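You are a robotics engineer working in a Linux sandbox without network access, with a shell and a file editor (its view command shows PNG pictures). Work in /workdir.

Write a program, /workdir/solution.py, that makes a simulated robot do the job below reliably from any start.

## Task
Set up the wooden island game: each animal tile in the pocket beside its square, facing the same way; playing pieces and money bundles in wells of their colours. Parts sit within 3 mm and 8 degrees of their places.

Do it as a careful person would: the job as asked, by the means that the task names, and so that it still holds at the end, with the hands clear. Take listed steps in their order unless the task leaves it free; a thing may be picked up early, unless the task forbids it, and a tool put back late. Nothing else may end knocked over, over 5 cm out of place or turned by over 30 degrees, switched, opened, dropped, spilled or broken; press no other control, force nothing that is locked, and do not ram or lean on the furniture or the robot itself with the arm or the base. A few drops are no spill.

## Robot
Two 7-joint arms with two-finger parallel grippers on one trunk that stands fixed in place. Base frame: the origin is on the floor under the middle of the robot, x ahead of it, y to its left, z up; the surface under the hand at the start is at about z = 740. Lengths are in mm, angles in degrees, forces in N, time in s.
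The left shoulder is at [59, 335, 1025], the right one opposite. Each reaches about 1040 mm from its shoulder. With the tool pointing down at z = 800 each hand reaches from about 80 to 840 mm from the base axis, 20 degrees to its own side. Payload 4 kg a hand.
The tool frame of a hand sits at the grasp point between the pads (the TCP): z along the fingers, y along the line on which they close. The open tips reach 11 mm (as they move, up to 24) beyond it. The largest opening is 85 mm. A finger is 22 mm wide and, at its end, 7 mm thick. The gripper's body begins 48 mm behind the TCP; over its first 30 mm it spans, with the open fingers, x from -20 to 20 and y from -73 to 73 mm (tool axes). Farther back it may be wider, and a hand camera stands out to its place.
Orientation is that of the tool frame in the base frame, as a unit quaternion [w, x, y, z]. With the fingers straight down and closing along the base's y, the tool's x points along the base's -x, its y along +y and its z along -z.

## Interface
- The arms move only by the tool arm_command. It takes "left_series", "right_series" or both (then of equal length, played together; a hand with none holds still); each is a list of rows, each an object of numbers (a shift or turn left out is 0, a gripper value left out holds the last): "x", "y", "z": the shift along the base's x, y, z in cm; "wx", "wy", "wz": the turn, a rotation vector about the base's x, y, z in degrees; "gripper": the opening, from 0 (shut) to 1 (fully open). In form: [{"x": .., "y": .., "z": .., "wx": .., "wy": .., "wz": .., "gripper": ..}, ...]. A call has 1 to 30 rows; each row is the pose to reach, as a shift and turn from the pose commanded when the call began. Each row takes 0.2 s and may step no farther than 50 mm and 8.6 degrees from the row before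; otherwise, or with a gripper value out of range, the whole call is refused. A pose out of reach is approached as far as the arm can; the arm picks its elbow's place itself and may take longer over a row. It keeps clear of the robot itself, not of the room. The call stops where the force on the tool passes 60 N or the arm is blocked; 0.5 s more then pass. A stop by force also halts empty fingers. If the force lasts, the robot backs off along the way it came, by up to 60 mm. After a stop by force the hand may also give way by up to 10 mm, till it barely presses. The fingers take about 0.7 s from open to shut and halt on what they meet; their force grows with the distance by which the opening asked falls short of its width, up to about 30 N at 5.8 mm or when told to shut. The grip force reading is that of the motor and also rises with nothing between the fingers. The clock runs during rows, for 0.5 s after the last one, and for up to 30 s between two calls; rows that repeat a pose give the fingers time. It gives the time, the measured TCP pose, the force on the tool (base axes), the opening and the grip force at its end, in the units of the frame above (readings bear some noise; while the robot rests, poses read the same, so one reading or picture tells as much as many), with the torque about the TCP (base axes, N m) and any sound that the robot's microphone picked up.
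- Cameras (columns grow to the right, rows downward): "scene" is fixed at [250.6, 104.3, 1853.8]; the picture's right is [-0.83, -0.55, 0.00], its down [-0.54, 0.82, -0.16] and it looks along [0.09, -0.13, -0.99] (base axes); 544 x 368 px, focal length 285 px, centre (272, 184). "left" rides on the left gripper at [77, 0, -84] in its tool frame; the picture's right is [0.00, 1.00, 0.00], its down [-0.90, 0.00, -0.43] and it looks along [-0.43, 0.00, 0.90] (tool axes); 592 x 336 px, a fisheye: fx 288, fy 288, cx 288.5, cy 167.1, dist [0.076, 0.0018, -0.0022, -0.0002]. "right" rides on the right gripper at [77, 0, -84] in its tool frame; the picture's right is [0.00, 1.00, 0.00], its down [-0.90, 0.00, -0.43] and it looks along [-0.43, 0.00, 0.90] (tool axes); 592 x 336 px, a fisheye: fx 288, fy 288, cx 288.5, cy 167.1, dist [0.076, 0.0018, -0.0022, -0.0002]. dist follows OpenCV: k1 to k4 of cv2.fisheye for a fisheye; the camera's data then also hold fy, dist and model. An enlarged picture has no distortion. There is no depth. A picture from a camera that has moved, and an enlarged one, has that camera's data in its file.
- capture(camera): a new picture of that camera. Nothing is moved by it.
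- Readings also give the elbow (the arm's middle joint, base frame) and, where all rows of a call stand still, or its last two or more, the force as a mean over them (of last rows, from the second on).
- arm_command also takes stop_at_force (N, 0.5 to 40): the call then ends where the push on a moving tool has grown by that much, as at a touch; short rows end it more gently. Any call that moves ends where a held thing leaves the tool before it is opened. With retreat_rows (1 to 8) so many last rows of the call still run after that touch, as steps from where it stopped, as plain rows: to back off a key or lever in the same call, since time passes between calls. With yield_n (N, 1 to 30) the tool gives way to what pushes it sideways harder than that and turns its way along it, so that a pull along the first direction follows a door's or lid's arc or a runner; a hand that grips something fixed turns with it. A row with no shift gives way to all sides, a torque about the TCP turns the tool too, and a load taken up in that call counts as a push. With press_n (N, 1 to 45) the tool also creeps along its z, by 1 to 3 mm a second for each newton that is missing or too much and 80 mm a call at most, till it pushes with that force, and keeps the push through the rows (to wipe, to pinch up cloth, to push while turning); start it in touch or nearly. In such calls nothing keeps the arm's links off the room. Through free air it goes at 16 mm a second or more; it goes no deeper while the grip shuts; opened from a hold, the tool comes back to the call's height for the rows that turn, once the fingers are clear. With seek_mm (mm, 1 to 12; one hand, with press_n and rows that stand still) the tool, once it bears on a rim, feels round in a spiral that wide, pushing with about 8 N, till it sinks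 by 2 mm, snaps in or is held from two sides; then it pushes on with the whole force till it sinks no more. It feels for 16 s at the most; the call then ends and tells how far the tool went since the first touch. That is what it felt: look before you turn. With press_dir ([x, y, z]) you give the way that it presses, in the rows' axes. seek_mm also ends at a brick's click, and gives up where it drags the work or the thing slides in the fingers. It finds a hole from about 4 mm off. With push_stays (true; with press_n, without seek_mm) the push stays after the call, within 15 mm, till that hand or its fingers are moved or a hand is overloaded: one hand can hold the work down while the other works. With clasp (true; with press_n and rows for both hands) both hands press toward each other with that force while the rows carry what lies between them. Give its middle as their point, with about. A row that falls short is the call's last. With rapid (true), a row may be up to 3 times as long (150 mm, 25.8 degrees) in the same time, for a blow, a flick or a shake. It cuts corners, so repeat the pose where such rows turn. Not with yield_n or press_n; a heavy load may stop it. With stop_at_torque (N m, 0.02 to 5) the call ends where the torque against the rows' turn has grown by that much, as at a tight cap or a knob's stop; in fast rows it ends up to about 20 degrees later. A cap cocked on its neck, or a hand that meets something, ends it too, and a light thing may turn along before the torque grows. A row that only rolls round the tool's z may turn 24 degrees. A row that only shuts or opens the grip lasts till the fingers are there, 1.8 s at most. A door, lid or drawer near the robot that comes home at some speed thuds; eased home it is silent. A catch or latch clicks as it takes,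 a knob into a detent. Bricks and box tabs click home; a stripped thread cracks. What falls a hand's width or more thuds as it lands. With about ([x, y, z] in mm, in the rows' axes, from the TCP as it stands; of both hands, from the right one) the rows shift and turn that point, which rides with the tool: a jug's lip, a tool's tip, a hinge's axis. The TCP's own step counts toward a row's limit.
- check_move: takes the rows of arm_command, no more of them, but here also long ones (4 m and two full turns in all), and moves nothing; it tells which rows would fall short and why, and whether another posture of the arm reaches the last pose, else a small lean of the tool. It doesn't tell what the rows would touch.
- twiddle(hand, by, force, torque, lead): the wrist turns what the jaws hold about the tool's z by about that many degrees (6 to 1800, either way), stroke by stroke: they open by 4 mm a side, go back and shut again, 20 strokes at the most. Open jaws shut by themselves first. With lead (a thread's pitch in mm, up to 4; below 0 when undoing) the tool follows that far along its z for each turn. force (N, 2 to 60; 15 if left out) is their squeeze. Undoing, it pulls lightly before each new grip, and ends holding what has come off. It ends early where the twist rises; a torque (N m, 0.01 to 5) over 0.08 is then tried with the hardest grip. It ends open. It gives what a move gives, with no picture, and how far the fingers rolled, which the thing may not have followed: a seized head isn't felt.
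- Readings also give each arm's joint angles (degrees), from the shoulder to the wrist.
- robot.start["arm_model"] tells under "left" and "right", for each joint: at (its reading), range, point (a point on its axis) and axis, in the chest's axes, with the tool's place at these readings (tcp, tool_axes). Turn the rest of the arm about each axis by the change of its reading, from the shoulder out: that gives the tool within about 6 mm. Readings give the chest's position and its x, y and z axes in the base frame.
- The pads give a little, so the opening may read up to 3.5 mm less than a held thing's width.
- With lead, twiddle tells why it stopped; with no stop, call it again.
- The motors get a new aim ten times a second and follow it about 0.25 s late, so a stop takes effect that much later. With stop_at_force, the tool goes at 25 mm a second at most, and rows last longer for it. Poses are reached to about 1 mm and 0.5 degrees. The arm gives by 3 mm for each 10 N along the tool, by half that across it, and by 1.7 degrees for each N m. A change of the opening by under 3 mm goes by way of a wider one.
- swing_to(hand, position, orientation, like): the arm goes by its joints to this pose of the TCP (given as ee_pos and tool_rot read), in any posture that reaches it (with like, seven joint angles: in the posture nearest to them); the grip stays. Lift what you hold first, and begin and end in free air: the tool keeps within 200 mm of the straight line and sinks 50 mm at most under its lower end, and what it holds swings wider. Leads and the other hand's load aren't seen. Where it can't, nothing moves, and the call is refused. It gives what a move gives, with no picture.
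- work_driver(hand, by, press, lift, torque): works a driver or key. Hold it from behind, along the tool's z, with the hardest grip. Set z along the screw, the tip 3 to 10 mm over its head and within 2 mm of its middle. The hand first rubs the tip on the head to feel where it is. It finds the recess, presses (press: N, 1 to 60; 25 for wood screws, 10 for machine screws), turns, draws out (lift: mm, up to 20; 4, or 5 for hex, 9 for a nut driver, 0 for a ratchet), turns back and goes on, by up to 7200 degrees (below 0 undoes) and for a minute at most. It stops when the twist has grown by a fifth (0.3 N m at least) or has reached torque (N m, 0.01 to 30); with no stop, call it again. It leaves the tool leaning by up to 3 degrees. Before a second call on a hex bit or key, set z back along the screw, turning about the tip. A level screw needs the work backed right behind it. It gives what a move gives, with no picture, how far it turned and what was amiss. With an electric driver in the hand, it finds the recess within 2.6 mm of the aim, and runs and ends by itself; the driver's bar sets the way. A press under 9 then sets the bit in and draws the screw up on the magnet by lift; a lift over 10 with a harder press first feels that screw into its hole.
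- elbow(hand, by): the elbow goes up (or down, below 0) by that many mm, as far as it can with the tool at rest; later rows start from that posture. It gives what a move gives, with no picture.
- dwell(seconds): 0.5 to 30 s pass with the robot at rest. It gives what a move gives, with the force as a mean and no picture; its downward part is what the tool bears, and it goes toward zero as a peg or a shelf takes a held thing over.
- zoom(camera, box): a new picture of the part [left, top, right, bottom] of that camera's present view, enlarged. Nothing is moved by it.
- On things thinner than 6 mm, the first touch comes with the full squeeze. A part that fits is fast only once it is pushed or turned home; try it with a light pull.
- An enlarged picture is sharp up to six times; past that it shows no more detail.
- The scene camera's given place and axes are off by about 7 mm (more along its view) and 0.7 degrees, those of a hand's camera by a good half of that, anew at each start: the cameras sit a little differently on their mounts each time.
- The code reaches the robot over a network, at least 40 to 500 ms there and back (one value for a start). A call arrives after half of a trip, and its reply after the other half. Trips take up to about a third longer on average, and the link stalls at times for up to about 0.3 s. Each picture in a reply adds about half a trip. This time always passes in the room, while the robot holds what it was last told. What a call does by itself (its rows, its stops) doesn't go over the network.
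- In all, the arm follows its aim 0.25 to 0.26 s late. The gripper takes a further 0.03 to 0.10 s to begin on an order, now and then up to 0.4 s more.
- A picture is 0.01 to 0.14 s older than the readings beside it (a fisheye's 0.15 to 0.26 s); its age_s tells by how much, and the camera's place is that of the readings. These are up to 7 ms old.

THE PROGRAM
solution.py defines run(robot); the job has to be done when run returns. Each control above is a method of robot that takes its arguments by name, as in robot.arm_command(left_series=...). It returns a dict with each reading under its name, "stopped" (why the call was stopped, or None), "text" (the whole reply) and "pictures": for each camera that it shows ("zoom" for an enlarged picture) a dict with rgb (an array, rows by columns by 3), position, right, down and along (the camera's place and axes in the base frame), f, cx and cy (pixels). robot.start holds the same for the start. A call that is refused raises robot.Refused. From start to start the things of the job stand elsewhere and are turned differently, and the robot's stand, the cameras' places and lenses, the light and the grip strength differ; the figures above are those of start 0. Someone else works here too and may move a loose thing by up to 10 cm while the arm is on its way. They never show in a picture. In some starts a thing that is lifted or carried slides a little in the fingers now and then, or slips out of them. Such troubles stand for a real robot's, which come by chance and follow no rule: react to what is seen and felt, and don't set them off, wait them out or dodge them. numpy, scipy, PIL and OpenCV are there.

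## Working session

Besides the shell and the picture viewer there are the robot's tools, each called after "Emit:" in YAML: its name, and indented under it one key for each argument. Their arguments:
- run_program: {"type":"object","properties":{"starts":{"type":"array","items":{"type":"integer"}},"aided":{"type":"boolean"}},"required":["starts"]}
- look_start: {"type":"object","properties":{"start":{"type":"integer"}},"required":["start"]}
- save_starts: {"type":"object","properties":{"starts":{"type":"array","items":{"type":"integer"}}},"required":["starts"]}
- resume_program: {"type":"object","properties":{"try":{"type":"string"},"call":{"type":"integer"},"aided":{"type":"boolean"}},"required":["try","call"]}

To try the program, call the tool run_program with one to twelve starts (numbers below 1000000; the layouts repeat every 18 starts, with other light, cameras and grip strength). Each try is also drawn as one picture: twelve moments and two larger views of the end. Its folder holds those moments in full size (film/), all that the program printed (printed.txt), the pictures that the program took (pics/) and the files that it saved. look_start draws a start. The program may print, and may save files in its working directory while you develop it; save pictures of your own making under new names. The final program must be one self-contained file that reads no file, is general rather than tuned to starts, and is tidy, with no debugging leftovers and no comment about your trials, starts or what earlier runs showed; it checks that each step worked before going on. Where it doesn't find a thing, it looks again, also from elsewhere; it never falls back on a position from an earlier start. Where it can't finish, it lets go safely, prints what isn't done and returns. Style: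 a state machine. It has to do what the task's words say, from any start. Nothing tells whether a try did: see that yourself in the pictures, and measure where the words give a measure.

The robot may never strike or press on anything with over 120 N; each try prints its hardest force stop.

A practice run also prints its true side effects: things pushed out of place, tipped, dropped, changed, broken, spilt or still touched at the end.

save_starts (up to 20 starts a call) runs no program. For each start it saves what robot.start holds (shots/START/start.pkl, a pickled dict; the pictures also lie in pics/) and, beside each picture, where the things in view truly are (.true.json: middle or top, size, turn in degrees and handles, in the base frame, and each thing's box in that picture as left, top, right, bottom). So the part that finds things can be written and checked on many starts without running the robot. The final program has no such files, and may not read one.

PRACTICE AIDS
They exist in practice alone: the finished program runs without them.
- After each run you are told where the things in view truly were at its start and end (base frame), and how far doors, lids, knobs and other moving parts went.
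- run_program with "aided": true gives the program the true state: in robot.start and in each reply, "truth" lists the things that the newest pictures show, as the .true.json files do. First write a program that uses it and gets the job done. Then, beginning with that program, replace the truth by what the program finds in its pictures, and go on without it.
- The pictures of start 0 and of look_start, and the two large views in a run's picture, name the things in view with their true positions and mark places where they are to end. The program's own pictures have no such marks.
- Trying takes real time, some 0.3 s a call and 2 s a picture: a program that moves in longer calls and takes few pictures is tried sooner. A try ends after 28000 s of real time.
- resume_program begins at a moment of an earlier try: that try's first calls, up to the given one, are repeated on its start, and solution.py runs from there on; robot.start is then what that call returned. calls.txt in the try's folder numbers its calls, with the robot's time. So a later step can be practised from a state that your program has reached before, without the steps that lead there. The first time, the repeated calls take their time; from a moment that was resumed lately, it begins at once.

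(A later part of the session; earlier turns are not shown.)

```bash
cd /workdir && cat src/f_job.py
```

```text
# ---------------------------------------------------------------------------------- the job

class GiveUp(Exception):
    """The job cannot go on."""


class Job:
    """The state machine: each state does one step, checks it and returns the next state."""
    TRIES, PROBES, REVIEWS = 10, 10, 3

    def __init__(self, robot):
        self.robot = robot
        self.arms = [Arm(robot, "right"), Arm(robot, "left")]
        self.arm = self.table = self.name = self.move = None
        self.held = None  # the pose of the held part in the tool's frame
        self.origin = None  # where the held part was picked up
        self.views, self.parked, self.done = [], set(), set()
        self.touches = []  # the tool's poses where the held part did not go into its recess
        self.tries = dict.fromkeys(PLACES, 0)
        self.doubts = {name: [] for name in PLACES}
        self.searches = self.reviews = self.detours = 0
        self.stopping = False

    def run(self):
        state = self.survey
        while state:
            try:
                state = state()
            except (GiveUp, self.robot.Refused) as trouble:
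                print("Stopped:", trouble)
                state, self.stopping = None if self.stopping else self.finish, True
        for name in PLACES:
            if name not in self.done:
                print(f"Not done: the {name} was not seen in its place.")

    # Getting about

    @property
    def level(self):
        return self.table.level if self.table else TABLE_GUESS

    @property
    def carried(self):
        return self.arm.pose @ self.held

    def rise(self, arm):
        return arm.aim[2, 3] > self.level + 150 or arm.move(arm.above(arm.aim, self.level + 160))

    def park(self, arm):
        if arm not in self.parked and self.rise(arm):
            side = -arm.mirror[1]
            if any(arm.swing(shift(x, 520 * side, self.level + 280) @ hand_pose(30 * side)) for x in (350, 420)):
                self.parked.add(arm)
        return arm in self.parked

    def way_to(self, arm, end, margin):
        """Rows up, across and down to a pose, no higher than is needed; None if out of reach."""
        start, points = arm.aim, hand_points(round(arm.gap))
        spin = arm.spin(raised(start, 30), raised(end, 30))
        if spin is None:
            return None
        if self.held is not None:
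            points = np.vstack([points, apply(self.held, box_surface(*corners_of(self.name)[[0, -1]], 8.0))])
        if any(name not in self.table.parts for name in names_of("piece")):
            margin += SIZE["piece"][2]
        relief = self.table.relief(but=self.name if self.held is not None else None).widened(10)
        z = margin + max(pose[2, 3] - relief.clearance(pose, points) for pose in [start] + steps(start, end, 12, spin))
        up, over = arm.above(start, z), arm.above(end, z)
        return steps(start, up, 25) + [up] + steps(up, over, 45, spin) + [over] + steps(over, end, 20) + [end]

    def go(self, arm, pose):
        """Bring an empty hand to a pose, with the other one out of the way; tells whether it got there."""
        joints, strain = arm.posture(pose)
        if strain == np.inf or not all(self.park(other) for other in self.arms if other is not arm):
            return False
        self.arm = arm
        self.parked.discard(arm)
        if self.table and np.abs(joints - arm.joints).max() < 30:
            way = self.way_to(arm, pose, 12)
            if way and arm.follow(way, FULL_GAP):
                return True
        high = arm.above(pose, self.level + 160)
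        return (self.rise(arm) and arm.swing(high)
                and (np.allclose(high, pose) and arm.gap > 80 or arm.move(pose, FULL_GAP, rest=1)))

    def look_at(self, point, distance, headings=(0,), pitches=(25, 12, 40, 0), radius=None, arm=None):
        """A view of a point from the first of the viewpoints that an arm gets to, or None."""
        nearest = sorted(self.arms, key=lambda other: flat_distance(other.shoulder, point) - 150 * (other is self.arm))
        for arm in [arm] if arm else nearest:
            for pose in arm.viewpoints(point, distance, headings, pitches)[:3]:
                if self.go(arm, pose):
                    return arm.look(point if radius else None, radius)
        return None

    def sees_part(self, view, harder=True):
        """Note where this view shows parts; tells whether the present one is among them."""
        parts, found = self.table.parts, self.table.find(view, self.name if harder else None)
        for name, fit in found.items():
            near = name not in parts or flat_distance(parts[name][:3, 3], fit.pose[:3, 3]) < 120
            if name not in self.done and (near or name == self.name or kind_of(name) != "piece"):
                parts[name] = fit.pose
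        return self.name in found

    def sees_seated(self, view):
        """Whether the view shows the present part in its seat; if so, it is done."""
        if self.table.seated(view, self.name):
            self.table.parts[self.name] = self.table.seat(self.name)
            self.done.add(self.name)
        return self.name in self.done

    def lost_hold(self):
        return self.arm.gap < self.move.grip.width - SQUEEZE + 2.5

    # The states: taking stock

    def survey(self):
        """Photograph the whole table from above."""
        for arm in self.arms:
            side = -arm.mirror[1]
            for x, y in ((290, 330), (290, 530), (650, 530), (650, 180), (290, 130)):
                pitches = (25, 12, 40) if x > 400 else (18, 12, 0)
                view = self.look_at((x, y * side, self.level), 410, (20 * side * self.searches,), pitches, arm=arm)
                if view:
                    self.views.append((arm, view))
        return self.calibrate

    def calibrate(self):
        """Find the board, and on its print the cameras' places and colour casts."""
        views = [view for _, view in self.views]
        score, board = spot_board(views, shift(500, 0, self.level + BOARD[2]), (1000, 1300), range(-180, 180, 4))
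        cameras = {arm: score > 0.15 and self.sightings(arm, board) for arm in self.arms[::-1]}
        if not all(cameras.values()):
            self.searches += 1
            if self.searches > 2:
                raise GiveUp("the cameras could not be calibrated on the board")
            self.views.clear()
            return self.survey
        results = [calibrate(sightings)[:2] for sightings in cameras.values()]
        board = results[0][1] @ twist(untwist(inverse(results[0][1]) @ results[1][1]) / 2)
        for (arm, sightings), (mount, seen) in zip(cameras.items(), results):
            arm.allow_for(Errors(board @ inverse(seen), mount, white_of(sightings, seen)))
            self.views += [(arm, view) for view, _ in sightings]
        for arm, view in self.views:
            view.correct(arm.errors)
        self.table = Table(board, [view for _, view in self.views])
        return self.take_stock

    def sightings(self, arm, board):
        """Views of the board from several sides that agree with each other, with their fits; or None."""
        side, sightings = -arm.mirror[1], []
        for heading, pitch, distance in ((-95, 10, 250), (-20, 42, 270), (50, 8, 230), (0, 20, 300), (-60, 30, 300)):
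            view = self.look_at(board[:3, 3] + [0, 40 * side, 0], distance,
                                [(heading + more) * side for more in (0, -15, 15)], (pitch, pitch + 8), 260, arm)
            fit = view and fit_board(view, spot_board([view], board, (640, 640), (-3, 0, 3))[1], loose=True)
            if fit:
                sightings.append((view, fit))
            if len(sightings) >= 3 and calibrate(sightings)[2] < 0.7:
                return sightings
        return None

    def take_stock(self):
        """Find the parts in the pictures taken so far."""
        best = {}
        for _, view in self.views:
            for name, fit in self.table.find(view).items():
                merit = fit.support * fit.seen * view.scale_at(fit.pose[:3, 3]) ** 0.2
                if merit > best.get(name, 0.0):
                    best[name], self.table.parts[name] = merit, fit.pose
        self.views.clear()
        return self.choose

    def choose(self):
        """Take the next part: what lies loose on the board, then tiles, pieces and bundles, the nearest first."""
        def rank(name):
            pose, delay = self.table.parts.get(name), max(self.tries[name] - 3, 0)
            if pose is None:
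                return list(SIZE).index(kind_of(name)) + delay, np.inf
            way = flat_distance(pose[:3, 3], self.arm.pose[:3, 3]) + flat_distance(pose[:3, 3], self.arm.shoulder)
            return (-1 if self.table.on_board(pose) else list(SIZE).index(kind_of(name))) + delay, way

        waiting = [name for name in PLACES if name not in self.done and self.tries[name] < self.TRIES]
        if not waiting:
            return self.review
        self.name = min(waiting, key=rank)
        self.tries[self.name] += 1
        return self.approach if self.name in self.table.parts else self.search

    def find_again(self):
        """Look around the place where the part was last known."""
        point = np.r_[self.table.parts.pop(self.name)[:2, 3], self.level + 20]
        for distance, headings in ((230, (heading_of(self.arm.aim), 0, 40, -40)), (290, (70, -70, 110, -110)),
                                   (180, (0, 180, 140, -140))):
            view = self.look_at(point, distance, headings, (12, 25, 0, 40), 0.65 * distance)
            if view and self.sees_part(view):
                return self.choose
        return self.search

    def search(self):
        """Look over the table for a part that is missing, from new viewpoints each time."""
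        self.searches += 1
        middle = self.table.board[:2, 3] + 60 * ring(5)[2 * self.searches % 5]
        headings = np.roll([0, 50, -50], self.searches)
        for index, y in enumerate(np.array([450, 225, 0, -225, -450]) * -self.arm.mirror[1]):
            for x in (-120, 80, 280)[::-1 if index % 2 else 1]:
                view = self.look_at(np.r_[middle + (x, y), self.level], 330, headings)
                if view:
                    self.table.faces = read_squares([view], self.table.board) | self.table.faces
                    if self.sees_part(view):
                        return self.approach
        self.tries[self.name] += 1
        return self.choose

    # The states: moving one part

    def approach(self):
        """Hover over the part, look closely, and settle on the move."""
        table, name = self.table, self.name
        for _ in range(4):
            pose = table.parts[name]
            move = Planner(table, self.arms, name, self.doubts[name]).plan()
            if not move:
                self.tries[name] = max(self.tries[name], 4)
                return self.find_again
            tool = pose @ move.grip.tool
            hover = raised(tool, 55)
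            hover = move.arm.above(hover, hover[2, 3] + 14 - table.relief().widened(8).clearance(hover, hand_points(85)))
            if not self.go(move.arm, hover):
                self.doubts[name].append((move.arm, tool, 10.0))
                continue
            view = move.arm.look(pose[:3, 3], 95)
            if flat_distance(pose[:3, 3], table.seat(name)[:3, 3]) < 15 and self.sees_seated(view):
                return self.choose
            if not self.sees_part(view, harder=False):
                fit = table.track(view, name, pose)
                if not fit:
                    return self.find_again
                table.parts[name] = fit.pose
            self.move = Planner(table, [move.arm], name, self.doubts[name]).plan()
            if self.move and move.arm.hovers_over(table.parts[name] @ self.move.grip.tool):
                return self.grip
        return self.choose

    def grip(self):
        """Go down around the part, close on it and check its width."""
        arm, move, pose = self.arm, self.move, self.table.parts[self.name]
        tool = pose @ move.grip.tool
        ready, hover = shift(*(size_of(self.name)[2] + 6) * approach_of(tool)) @ tool, arm.aim
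        down = arm.move(ready, move.gap, 20, rest=3) and arm.move(arm.allowing(tool), length=4, rest=1, stop_at_force=4)
        if down:
            if np.linalg.norm(arm.pose[:3, 3] - tool[:3, 3]) > 1.2:
                arm.move(arm.allowing(tool), rest=1, stop_at_force=4)
            arm.set_gap(move.grip.width - SQUEEZE)
            if -4.5 < arm.gap - move.grip.width < 2.5:
                self.held, self.touches, self.detours = inverse(arm.pose) @ pose, [], 0
                self.held[1, 3], self.origin = 0.0, pose[:3, 3]
                return self.carry
        gone = down and self.lost_hold()
        if not gone:
            self.doubts[self.name].append((arm, tool, 1.0))
        arm.set_gap(move.gap)
        arm.follow(steps(arm.aim, ready) + steps(ready, hover))
        return self.find_again if gone else self.choose

    def carry(self):
        """Bring the part to just over its goal."""
        arm = self.arm
        end = raised(self.move.goal @ inverse(self.held), 20)
        way = self.way_to(arm, end, 14)
        if way and arm.can_follow(way):
            arrived = arm.follow(way)
        else:
            arrived = (self.rise(arm) and not self.lost_hold() and arm.swing(arm.above(end, self.level + 160))
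                       and not self.lost_hold() and arm.move(end, length=25, rest=1))
        self.table.parts[self.name] = self.carried
        if self.lost_hold():
            return self.recover
        if arrived:
            return self.align
        self.detours += 1
        return self.carry if self.detours < 2 else self.set_aside

    def align(self):
        """Measure the part in the fingers against the board."""
        table, name = self.table, self.name
        view = self.arm.look(self.carried[:3, 3], 85)
        if self.lost_hold():
            return self.recover
        fit = table.track_held(view, name, self.carried)
        if fit:
            self.held = inverse(self.arm.pose) @ fit.pose
        if self.move.final:
            if not fit and name in table.faces:
                return self.set_aside
            board = table.sight_board(view, solids_of(name, self.carried, 2.0))
            if not board:
                return self.find_board
            self.move.goal = board.pose @ seat_on_board(name)
        if kind_of(name) == "piece":
            self.move.goal = self.move.goal @ turn(z=untwist(inverse(self.move.goal) @ self.carried)[5])
        return self.insert if self.move.final else self.set_down

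    def find_board(self):
        """The board does not show where it was: look for it from higher up."""
        arm, table = self.arm, self.table
        self.detours += 1
        if self.detours > 3 or not arm.move(arm.above(arm.aim, self.level + 130 + 40 * self.detours)):
            return self.recover if self.lost_hold() else self.set_aside
        before = table.board
        if table.sight_board(arm.look(table.board[:3, 3], 300), solids_of(self.name, self.carried, 2.0), afar=True):
            self.move.goal = table.board @ inverse(before) @ self.move.goal
            return self.carry
        return self.find_board

    def insert(self):
        """Lower the part gently, and tell by the depth whether it went into its recess."""
        arm, goal = self.arm, self.move.goal
        offsets = [(tool @ self.held - goal)[:3, 3] for tool in self.touches]
        rim = max([RECESS] + [offset[2] for offset in offsets])
        probe = next_probe([offset[:2] for offset in offsets if offset[2] > rim - RECESS / 2])
        over = shift(*probe, rim + 5) @ goal @ inverse(self.held)
        if not arm.swing(over, keep_posture=True) and not arm.move(over, length=10, rest=2):
            return self.recover if self.lost_hold() else self.set_aside
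        arm.move(raised(arm.aim, -RECESS - 11), length=1.0, stop_at_force=3)
        self.table.parts[self.name] = self.carried
        if self.lost_hold():
            return self.recover
        if self.carried[2, 3] - goal[2, 3] < rim - RECESS / 2:
            return self.release
        self.touches.append(arm.pose)
        arm.move(raised(arm.aim, 12), length=6, rest=1)
        return self.align if len(self.touches) < self.PROBES else self.set_aside

    def set_aside(self):
        """The part cannot go to its goal as it is held: choose a free spot, or else what lies below."""
        self.move.final = False
        self.doubts[self.name].append((self.arm, self.arm.pose, 1.0))
        move = self.detours < 6 and Planner(self.table, [self.arm], self.name, []).aside(self.move, self.carried)
        self.detours += 3
        if move:
            self.move = move
            return self.carry
        return self.put_below

    def put_below(self):
        """Make what lies right below the part its goal."""
        drop = self.table.relief(but=self.name).clearance(self.carried, corners_of(self.name))
        self.move.goal, self.move.final = raised(self.carried, -drop), False
        return self.set_down

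    def set_down(self):
        """Lower the part until it rests."""
        arm = self.arm
        end = self.move.goal @ inverse(self.held)
        if arm.move(raised(end, 8), length=20, rest=1):
            arm.move(arm.allowing(raised(end, -12)), length=1.0, stop_at_force=2.5)
        self.tries[self.name] -= 0.5
        return self.release

    def release(self):
        """Let go and draw back."""
        arm = self.arm
        self.table.parts[self.name], self.held = self.move.goal, None
        arm.set_gap(self.move.grip.width + 2 * LET_GO)
        arm.move(raised(arm.aim, size_of(self.name)[2] + 8), length=10)
        if self.stopping:
            return self.finish
        return self.inspect if self.move.final else self.choose

    def inspect(self):
        """See that the part sits in its recess."""
        self.arm.move(raised(self.arm.aim, 18), FULL_GAP, 6)
        self.sees_seated(self.arm.look(self.table.seat(self.name)[:3, 3], 80))
        return self.choose

    def recover(self):
        """The part has left the fingers: lift and open them, then look back along the way it came."""
        pose = self.table.parts[self.name] = self.carried
        self.held, way = None, (self.origin - pose[:3, 3])[:2]
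        self.arm.move(self.arm.above(self.arm.aim, self.level + 110))
        self.arm.set_gap(FULL_GAP)
        for back in np.arange(50, np.linalg.norm(way) + 130, 150):
            point = np.r_[pose[:2, 3] + min(back, np.linalg.norm(way)) * unit(way), self.level + 20]
            view = self.look_at(point, 250, (heading_of(self.arm.aim), 0, 40, -40), (12, 25, 0, 40), 160)
            if view and self.sees_part(view):
                return self.choose
        return self.find_again

    # The states: the end

    def review(self):
        """Look over the board once more; a part that is not seen in its seat is taken up again."""
        table, unseen = self.table, set(self.done)
        self.reviews += 1
        side = -self.arm.mirror[1]
        for name in sorted(unseen, key=lambda name: -side * table.seat(name)[1, 3]):
            for distance, headings in ((185, (0, 40, -40)), (150, (90, -90)), (150, (-40, 40, 0))):
                view = name in unseen and self.look_at(table.seat(name)[:3, 3], distance, headings, (0, 12, 25), 0.65 * distance)
                if view and (table.sight_board(view) or table.sight_board(view, afar=True)):
                    unseen -= {other for other in unseen if view.shows(apply(table.seat(other), corners_of(other))) > 0.99
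                               and table.seated(view, other)}
        self.done -= unseen
        for name in unseen:
            self.tries[name] = min(self.tries[name], 3)
        return self.choose if unseen and self.reviews < self.REVIEWS else self.finish

    def finish(self):
        """Put down what is held and take the hands clear."""
        self.stopping = True
        if self.held is not None:
            return self.put_below
        for arm in self.arms:
            self.park(arm)
        return None


def run(robot):
    Job(robot).run()
```

```bash
cd /workdir && cat dev/shim.py dev/drops.py dev/lg.py dev/ed.py dev/v.py dev/t3.py
```

```text
# ======== development shim (never in the final file)
import pickle as _pk, time as _tm, traceback as _tb
np.set_printoptions(precision=2, suppress=True, linewidth=200)
_L = dict(views=[], t=0.0, truth={}, job=None, t0=_tm.time(), n=0)
_CAP = 1700
def _p(*a): print('%6.1f' % _L['t'], *a)
def _v(a): return '[' + ' '.join('%.1f' % x for x in a) + ']'
class _Robot:
    def __init__(s, r): s.r = r; s.start = r.start; s.Refused = r.Refused; s._truth(r.start)
    def _truth(s, rep):
        t = rep.get('truth')
        if t:
            if isinstance(t, dict): t = t.get('things', [x for v in t.values() if isinstance(v, list) for x in v])
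            for x in t:
                if isinstance(x, dict) and 'name' in x: _L['truth'][x['name']] = x
    def __getattr__(s, k):
        def f(**kw):
            _L['n'] += 1
            if _L['t'] > _CAP and not _L['job'].stopping: raise GiveUp('dev time cap')
            try: rep = getattr(s.r, k)(**kw)
            except s.Refused as e:
                _p('   REFUSED', k, e); raise
            _L['t'] = rep.get('time', _L['t']); s._truth(rep)
            if k == 'check_move' and 'short' in rep['text']: _p('   CHECK', rep['text'][:300])
            if rep.get('stopped') and 'as much as was asked' not in rep['stopped']: _p('   STOP #%d' % _L['n'], k, rep['stopped'][:200])
            extra = [l for l in rep['text'].split('\n') if not l.startswith(('time', 'left', 'right', 'chest', 'stopped'))] if k in ('arm_command', 'swing_to', 'dwell') else []
            if extra: _p('   TEXT', extra)
            return rep
        return f
def _pose(P): return '(%.1f %.1f %.1f yaw %.1f tilt %.1f)' % (*P[:3, 3], bearing(P[:3, 0]), angle_between(P[:3, 2], UP))
def _wrap(cls, name, after=None, before=None):
    old = getattr(cls, name)
    def f(self, *a, **k):
        if before: before(self, *a, **k)
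        r = old(self, *a, **k)
        if after: after(r, self, *a, **k)
        return r
    f.__name__ = name
    setattr(cls, name, f)
for _n in [n for n in vars(Job) if n in 'survey calibrate take_stock search approach find_again grip carry align insert set_down release recover review finish inspect find_board set_aside put_below'.split()]:
    _wrap(Job, _n, before=lambda j, n=_n: _p(n.upper(), j.name, 'try', j.tries.get(j.name), '#%d' % _L['n'], 'real %.0f' % (_tm.time() - _L['t0'])))
_wrap(Job, 'take_stock', after=lambda r, j: _p('   STOCK missing', [n for n in PLACES if n not in j.table.parts], 'bad', [(n, _err(n, p)) for n, p in j.table.parts.items() if n in _L['truth'] and np.linalg.norm(p[:3, 3] - _L['truth'][n]['centre']) > 7]))
def _look(v, arm, *a, **k):
    j = _L['job']; v.index = len(_L['views'])
    _L['views'].append(dict(side=arm.side, jpg=cv2.imencode('.png', v.raw)[1], given=v.given, f=v.f, centre=v.centre, tool=v.tool, given_tool=v.given_tool, gap=v.gap, board=j.table and j.table.board,
                            name=j.name, held=j.held, parts=dict(j.table.parts) if j.table else {}, truth=dict(_L['truth']), done=set(j.done)))
    _p('   view', v.index, arm.side, 'f %.0f' % v.f, 'j', _v(arm.joints))
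_wrap(Arm, 'look', after=_look)
def _err(n, P):
    t = _L['truth'].get(n)
    return '' if not t else 'err %s' % _v(P[:3, 3] - t['centre'])
_wrap(Table, 'find', after=lambda r, *a, **k: [_p('   found', n, _pose(f.pose), '%.2f %.2f' % (f.support, f.seen), _err(n, f.pose)) for n, f in r.items()])
for _n in ('track', 'track_held'): _wrap(Table, _n, after=lambda f, t, v, n, g, *a, **k: _p('   track', n, *((_pose(f.pose), _v(untwist(inverse(g) @ f.pose)), '%.2f %.2f' % (f.support, f.seen), _err(n, f.pose)) if f else ['NONE'])))
_wrap(Table, 'seated', after=lambda r, t, v, n, *a, **k: _p('   SEATED' if r else '   NOT SEATED', n, _err(n, t.seat(n))))
_wrap(Table, '__init__', after=lambda r, t, *a: _p('   board', _pose(t.board), 'trays', [_pose(p) for p in t.trays], 'bins', [_pose(p) for p in t.bins], len(t.faces), [(_v(untwist(a.errors.mount)), a.errors.white) for a in _L['job'].arms]))
def _plan(m, pl, *a):
    _p('   plan', *((m.arm.side, 'head %.0f pitch %.0f' % (heading_of(m.grip.tool), np.degrees(np.arcsin(m.grip.tool[2, 0]))), _v(m.grip.tool[:3, 3]), 'w', float(m.grip.width), 'gap', float(m.gap), 'cost %.1f' % m.cost, 'final' if m.final else 'RELAY ' + _pose(m.goal)) if m else ['NONE']), '%.1fs' % (_tm.time() - pl.t0))
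for _n in ('plan', 'aside'): _wrap(Planner, _n, before=lambda pl, *a: setattr(pl, 't0', _tm.time()), after=_plan)
_wrap(Arm, 'follow', after=lambda r, arm, poses, gap=None, **k: _p('   rows', len(poses), r, 'guard' if k else '', 'off', _v(arm.pose[:3, 3] - poses[-1][:3, 3]), 'gap', arm.gap, 'F', _v(arm.force)))
_wrap(Arm, 'swing', after=lambda r, arm, pose, *a, **k: _p('   swing', r, arm.side, _v(pose[:3, 3]), 'off', _v(arm.pose[:3, 3] - pose[:3, 3])))
def _ins(r, j):
    if j.held is not None: _p('   IN' if r.__name__ == 'release' else '   MISS', j.name, _v(untwist(inverse(j.move.goal) @ (j.carried if r.__name__ == 'release' or not j.touches else j.touches[-1] @ j.held))))
_wrap(Job, 'insert', after=_ins)
_fb = fit_board
def fit_board(view, guess, loose=False):
    f = _fb(view, guess, loose); _p('   boardfit', *((_pose(f.pose), '%.2f %.2f' % (f.support, f.firmness), len(f.matches[0])) if f else ['NONE'])); return f
_cal = calibrate
def calibrate(*s):
    r = _cal(*s); _p('   cal', _v(untwist(r[0])), _pose(r[1]), '%.2f' % r[2]); return r
def run(robot):
    j = _L['job'] = Job(_Robot(robot))
    try: j.run()
    except Exception: print('CRASH', _tb.format_exc())
    t = j.table
    _pk.dump(dict(views=_L['views'], cal={a.side: (a.errors.base, a.errors.mount, a.errors.white) for a in j.arms}, table=t and {k: v for k, v in vars(t).items() if k != 'ground'}), open('log.pkl', 'wb'))
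    _p('END done', len(j.done), 'tries', {k: v for k, v in j.tries.items() if v != 1}, 'real %.0f' % (_tm.time() - _L['t0']))
    for _ in range(12): print('.' * 200)
    _p('END done', len(j.done), [n for n in PLACES if n not in j.done])
# ======== development stress test: let parts fall on the way
_CAP = 2800
_seen, _rnd = set(), []
_carry0 = Job.carry
def _carry(self):
    if not _rnd: _rnd.append(np.random.default_rng(int(self.robot.start['pictures']['left']['rgb'].sum()) + 1))
    arm, first = self.arm, self.name not in _seen
    _seen.add(self.name)
    if first and _rnd[0].random() < dict(tile=0.17, piece=0.6, bundle=0.4)[kind_of(self.name)]:
        way = self.way_to(arm, raised(self.move.goal @ inverse(self.held), 20), 14)
        top = way and [i for i, p in enumerate(way) if p[2, 3] > max(q[2, 3] for q in way) - 1]
        if way and len(top) > 3 and arm.can_follow(way):
            k = int(_rnd[0].choice(top[1:-1])); n = min(k + 5, top[-1] + 1)
            if n <= 30:
                rows = arm.rows(way[:n])
                for r in rows[arm.side + '_series'][k:]: r['gripper'] = min(1.0, (self.move.grip.width + 14) / 85)
                _p('DROP', self.name, _v((way[k] @ self.held)[:3, 3]))
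                arm.read(self.robot.arm_command(**rows)); arm.aim = arm.pose if arm.stopped else way[n - 1]
                arm.move(raised(arm.aim, 30)); arm.set_gap(self.move.grip.width - SQUEEZE)
                return self.recover
    return _carry0(self)
_carry.__name__ = 'carry'
Job.carry = _carry
import sys, pickle, subprocess, os, types
import numpy as np, cv2
np.set_printoptions(precision=2, suppress=True, linewidth=200)
src = ''.join(open('/workdir/src/'+f).read() for f in sorted(os.listdir('/workdir/src')) if f.endswith('.py'))
open('/tmp/prog.py','w').write(src)
sys.path.insert(0,'/tmp')
from prog import *
import prog
class Log:
    def __init__(s, run):
        import glob
        s.dir = glob.glob('/workdir/runs/%03d_*' % run)[0] if isinstance(run,int) else run
        s.d = pickle.load(open(s.dir+'/log.pkl','rb')); s.recs = s.d['views']
    def view(s, i):
        r = s.recs[i]; g = r['given']
        pic = dict(right=g[:3,0], down=g[:3,1], along=g[:3,2], position=g[:3,3], rgb=cv2.imdecode(r['jpg'],1), f=r['f'], cx=r['centre'][0]+.5, cy=r['centre'][1]+.5)
        c = s.d['cal'][r['side']]; c = (np.eye(4),)*(3-len(c)) + tuple(c)
        v = View(pic, r.get('given_tool', r['tool']), r['gap'], Errors(*c)); v.rec = r
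        return v
    def table(s, i=None):
        t = Table.__new__(Table); vars(t).update(s.d['table'])
        if i is not None:
            t.parts = dict(s.recs[i]['parts'])
            if s.recs[i].get('board') is not None: t.board = s.recs[i]['board']
        t.ground = t.map_ground()
        return t
def P(P): return '(%.1f %.1f %.1f yaw %.1f tilt %.1f)' % (*P[:3, 3], bearing(P[:3, 0]), angle_between(P[:3, 2], UP))
def img(v, label=None):
    im = np.ascontiguousarray(np.uint8(np.clip(v.rgb,0,255))[..., ::-1])
    if label is not None: cv2.putText(im, str(label), (8,26), 0, 0.8, (0,0,0), 4); cv2.putText(im, str(label), (8,26), 0, 0.8, (255,255,255), 2)
    return im
def dots(im, v, pts, c=(0,0,255), r=1):
    for p in v.project(pts): cv2.circle(im, tuple(np.int32(p*16).tolist()), r*16, c, -1, cv2.LINE_AA, 4)
    return im
def sheet(ims, path, cols=3, w=None):
    if w: ims = [cv2.resize(i, (w, int(i.shape[0]*w/i.shape[1])), interpolation=cv2.INTER_AREA) for i in ims]
    H = max(i.shape[0] for i in ims); W = max(i.shape[1] for i in ims)
    out = np.zeros((H*((len(ims)+cols-1)//cols), W*cols, 3), np.uint8)
    for k,i in enumerate(ims): out[k//cols*H:k//cols*H+i.shape[0], k%cols*W:k%cols*W+i.shape[1]] = i
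    cv2.imwrite(path, out)
def sub(path, old, new):
    s=open(path).read(); assert s.count(old)==1,(path,old[:60],s.count(old)); open(path,'w').write(s.replace(old,new))
def between(path, a, b, new):
    s=open(path).read(); i=s.index(a); j=s.index(b,i) if b else len(s); open(path,'w').write(s[:i]+new+s[j:])
A,B,C,D,E,F=['/workdir/src/'+n for n in 'a_model.py b_vision.py c_find.py d_arm.py e_plan.py f_job.py'.split()]
S='/workdir/dev/shim.py'
import sys; sys.path.insert(0,'/workdir/dev')
from lg import *
ims=[]
for a in sys.argv[3:]:
    run,ix=a.split(':'); L=Log('runs/'+run)
    ims+=[img(L.view(int(i)),run[4:]+' '+i) for i in ix.split(',')]
sheet(ims,'pics/s1.png',int(sys.argv[1]),int(sys.argv[2]))
import sys; sys.path.insert(0,'/workdir/dev')
from lg import *
ims=[]
for run in sys.argv[1:]:
    L=Log('runs/'+run); T=L.table()
    best=max(range(len(L.recs)-14,len(L.recs)),key=lambda i:(len(L.recs[i]['done'])==20)*np.mean([L.view(i).shows(apply(T.seat(n),corners_of(n))) for n in names_of('bundle')]))
    v=L.view(best)
    p=v.patch(T.board@shift(z=12),(130,250),(260,500),v.rgb)
    im=np.ascontiguousarray(np.uint8(np.clip(p*1.3,0,255))[...,::-1]); cv2.putText(im,run,(5,18),0,0.6,(255,255,255),2); ims.append(im)
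sheet(ims,'pics/s1.png',3)
```

```bash
cd /workdir && for s in 115 124; do echo == $s; cut -c1-140 runs/013_start$s/printed.txt | awk '/DROP|NOT SEATED|STOP|MISS|TEXT|END|SEARCH|NONE|RELAY|CHECK|RECOVER|FIND_|SET_ASIDE|REFUSED|REVIEW|CRASH|STOCK/' | grep -v boardfit | head -70; done
```

```text
== 115
 145.2 TAKE_STOCK None try None #54 real 239
 145.2    STOCK missing [] bad []
 207.0 DROP grey heron tile [351.1 -201.3 785.2]
 214.5 RECOVER grey heron tile try 1 #68 real 619
 374.6    MISS black hen tile [-0.5 0.2 3.3 0.0 0.2 0.3]
 538.6 DROP pink moth tile [317.8 278.1 777.2]
 545.5 RECOVER pink moth tile try 1 #211 real 1162
 759.9 DROP yellow fish tile [536.5 -159.2 778.0]
 767.3 RECOVER yellow fish tile try 1 #305 real 1518
 785.5    NOT SEATED yellow fish tile err [2.5 -0.5 -4.0]
 885.3 DROP blue playing piece [292.8 147.4 799.1]
 893.9 RECOVER blue playing piece try 1 #360 real 1731
 923.0 FIND_AGAIN blue playing piece try 1 #374 real 1777
 956.3 SEARCH blue playing piece try 1 #386 real 1824
1278.4 DROP yellow playing piece [486.3 -7.9 864.0]
1286.3 RECOVER yellow playing piece try 1 #484 real 2414
1293.4    plan left head 220 pitch -0 [-18.2 2.2 0.0] w 41.0 gap 54.0 cost 2.7 RELAY (610.0 0.0 748.5 yaw -38.0 tilt 90.0) 1.0s
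1306.8    plan left head 221 pitch -0 [-18.2 2.0 0.0] w 41.0 gap 48.0 cost 2.6 RELAY (610.0 0.0 748.5 yaw -35.5 tilt 90.0) 0.8s
1335.0    plan left head 1 pitch 65 [-19.0 -0.3 1.2] w 18.0 gap 31.0 cost 4.4 RELAY (410.0 -250.0 769.0 yaw -90.0 tilt 0.0) 9.6s
1348.7    plan left head 0 pitch 65 [-19.0 -0.0 1.2] w 18.0 gap 31.0 cost 4.4 RELAY (410.0 -250.0 769.0 yaw -90.0 tilt 0.0) 3.2s
1366.6    REFUSED swing_to it found no way there; nothing moved
1433.0 SEARCH blue playing piece try 3 #541 real 2659
1510.5    plan NONE 0.5s
1510.5 FIND_AGAIN blue playing piece try 4 #563 real 2776
1558.2 SEARCH blue playing piece try 4 #576 real 2837
1886.7 SEARCH blue playing piece try 6 #699 real 3331
2033.2 SEARCH blue playing piece try 8 #746 real 3508
2196.6 SEARCH blue playing piece try 10 #792 real 3674
2342.1 REVIEW blue playing piece try 11 #838 real 3876
2418.7 END done 19 tries {'pink moth tile': 2, 'grey heron tile': 2, 'yellow fish tile': 2, 'blue playing piece': 11, 'yellow playing piece'
2418.7 END done 19 ['blue playing piece']
== 124
 120.5 TAKE_STOCK None try None #54 real 249
 120.5    STOCK missing [] bad []
 303.2 DROP black hen tile [339.3 6.5 781.4]
 309.1 RECOVER black hen tile try 1 #127 real 817
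 535.7 DROP pink moth tile [451.9 583.5 784.5]
 540.5 RECOVER pink moth tile try 1 #239 real 1250
 709.6    STOP #313 arm_command stopped in row 25 (right hand): the held thing left the tool; the commanded pose is now the measured one
 709.6 RECOVER yellow fish tile try 1 #313 real 1536
 727.7    NOT SEATED yellow fish tile err [2.6 12.4 -4.6]
 771.8 DROP green playing piece [285.0 -20.6 791.4]
 778.1 RECOVER green playing piece try 1 #348 real 1667
 798.1 FIND_AGAIN green playing piece try 1 #359 real 1700
 827.6 SEARCH green playing piece try 1 #371 real 1741
1017.3 DROP blue playing piece [454.0 119.8 839.5]
1023.5 RECOVER blue playing piece try 1 #429 real 2147
1062.2    MISS blue playing piece [0.1 -0.2 2.7 0.1 0.1 -0.0]
1094.5 DROP yellow playing piece [369.6 -51.0 839.5]
1100.5 RECOVER yellow playing piece try 1 #470 real 2279
1130.2 FIND_AGAIN yellow playing piece try 1 #481 real 2348
1167.0 SEARCH yellow playing piece try 1 #493 real 2413
1374.6 DROP red playing piece [496.8 -28.8 839.5]
1382.6 RECOVER red playing piece try 1 #556 real 2758
1398.5    plan NONE 0.3s
1398.5 FIND_AGAIN red playing piece try 4 #564 real 2789
1407.0    plan NONE 0.3s
1407.0 FIND_AGAIN red playing piece try 5 #567 real 2802
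1413.4    plan NONE 0.3s
1413.4 FIND_AGAIN red playing piece try 6 #570 real 2813
1420.1 SEARCH yellow playing piece try 3 #573 real 2823
1561.7 DROP blue money bundle [416.7 243.9 827.0]
1567.2 RECOVER blue money bundle try 1 #631 real 3061
1603.5    plan NONE 0.8s
1603.5 FIND_AGAIN red playing piece try 7 #653 real 3124
1641.7 DROP green money bundle [415.6 -10.0 827.1]
1649.8 RECOVER green money bundle try 1 #671 real 3196
1718.5 DROP purple money bundle [539.5 -1.2 831.8]
1724.4 RECOVER purple money bundle try 1 #707 real 3320
1800.8 DROP pink money bundle [453.8 171.9 833.0]
1809.8 RECOVER pink money bundle try 1 #747 real 3414
1858.2 SEARCH yellow playing piece try 5 #771 real 3466
2002.6    plan NONE 0.7s
2002.6 FIND_AGAIN red playing piece try 8 #818 real 3641
2011.2    plan right head -20 pitch 0 [-21.6 -4.8 -0.0] w 41.0 gap 54.0 cost 9.0 RELAY (410.0 -150.0 756.9 yaw 2.4 tilt 90.0) 0.8s
2020.8    plan right head -32 pitch 0 [-21.2 -2.2 -0.0] w 41.0 gap 54.0 cost 6.1 RELAY (410.0 -150.0 756.9 yaw 3.6 tilt 90.0) 0.7s
2044.1 SEARCH yellow playing piece try 7 #836 real 3699
2163.3 SEARCH yellow playing piece try 9 #884 real 3909
2318.2    plan right head 0 pitch 65 [-19.0 -0.0 1.2] w 18.0 gap 31.0 cost 4.2 RELAY (410.0 400.0 768.4 yaw 90.0 tilt 0.0) 1.9s
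2329.2    plan right head -0 pitch 65 [-19.0 0.0 1.2] w 18.0 gap 31.0 cost 4.5 RELAY (410.0 -150.0 768.4 yaw -90.0 tilt 0.0) 3.2s
2401.1 REVIEW red playing piece try 10.0 #965 real 4384
2405.8    NOT SEATED grey heron tile err [0.5 -0.2 -0.6]
2415.9    NOT SEATED grey heron tile err [0.2 0.0 -0.6]
2428.1    NOT SEATED grey heron tile err [0.5 -0.1 -0.6]
2442.6    NOT SEATED grey heron tile err [1.0 0.5 -0.6]
2451.9    NOT SEATED pink money bundle 
2502.1    NOT SEATED grey heron tile err [0.3 0.1 -0.6]
2502.1    track grey heron tile NONE
2502.1 FIND_AGAIN grey heron tile try 2 #1022 real 4573
2545.6 SEARCH grey heron tile try 2 #1032 real 4663
2728.3 SEARCH grey heron tile try 4 #1079 real 5043
2815.6 END done 18 tries {'pink moth tile': 2, 'grey heron tile': 4, 'black hen tile': 2, 'yellow fish tile': 2, 'blue playing piece': 2, 'g
2815.6 END done 18 ['grey heron tile', 'yellow playing piece']
```

```bash
cd /workdir && python3 dev/v.py 3 500 013_start115:60,65,103 013_start124:60,63,65,91,93,113
```

```text
(no output)
```

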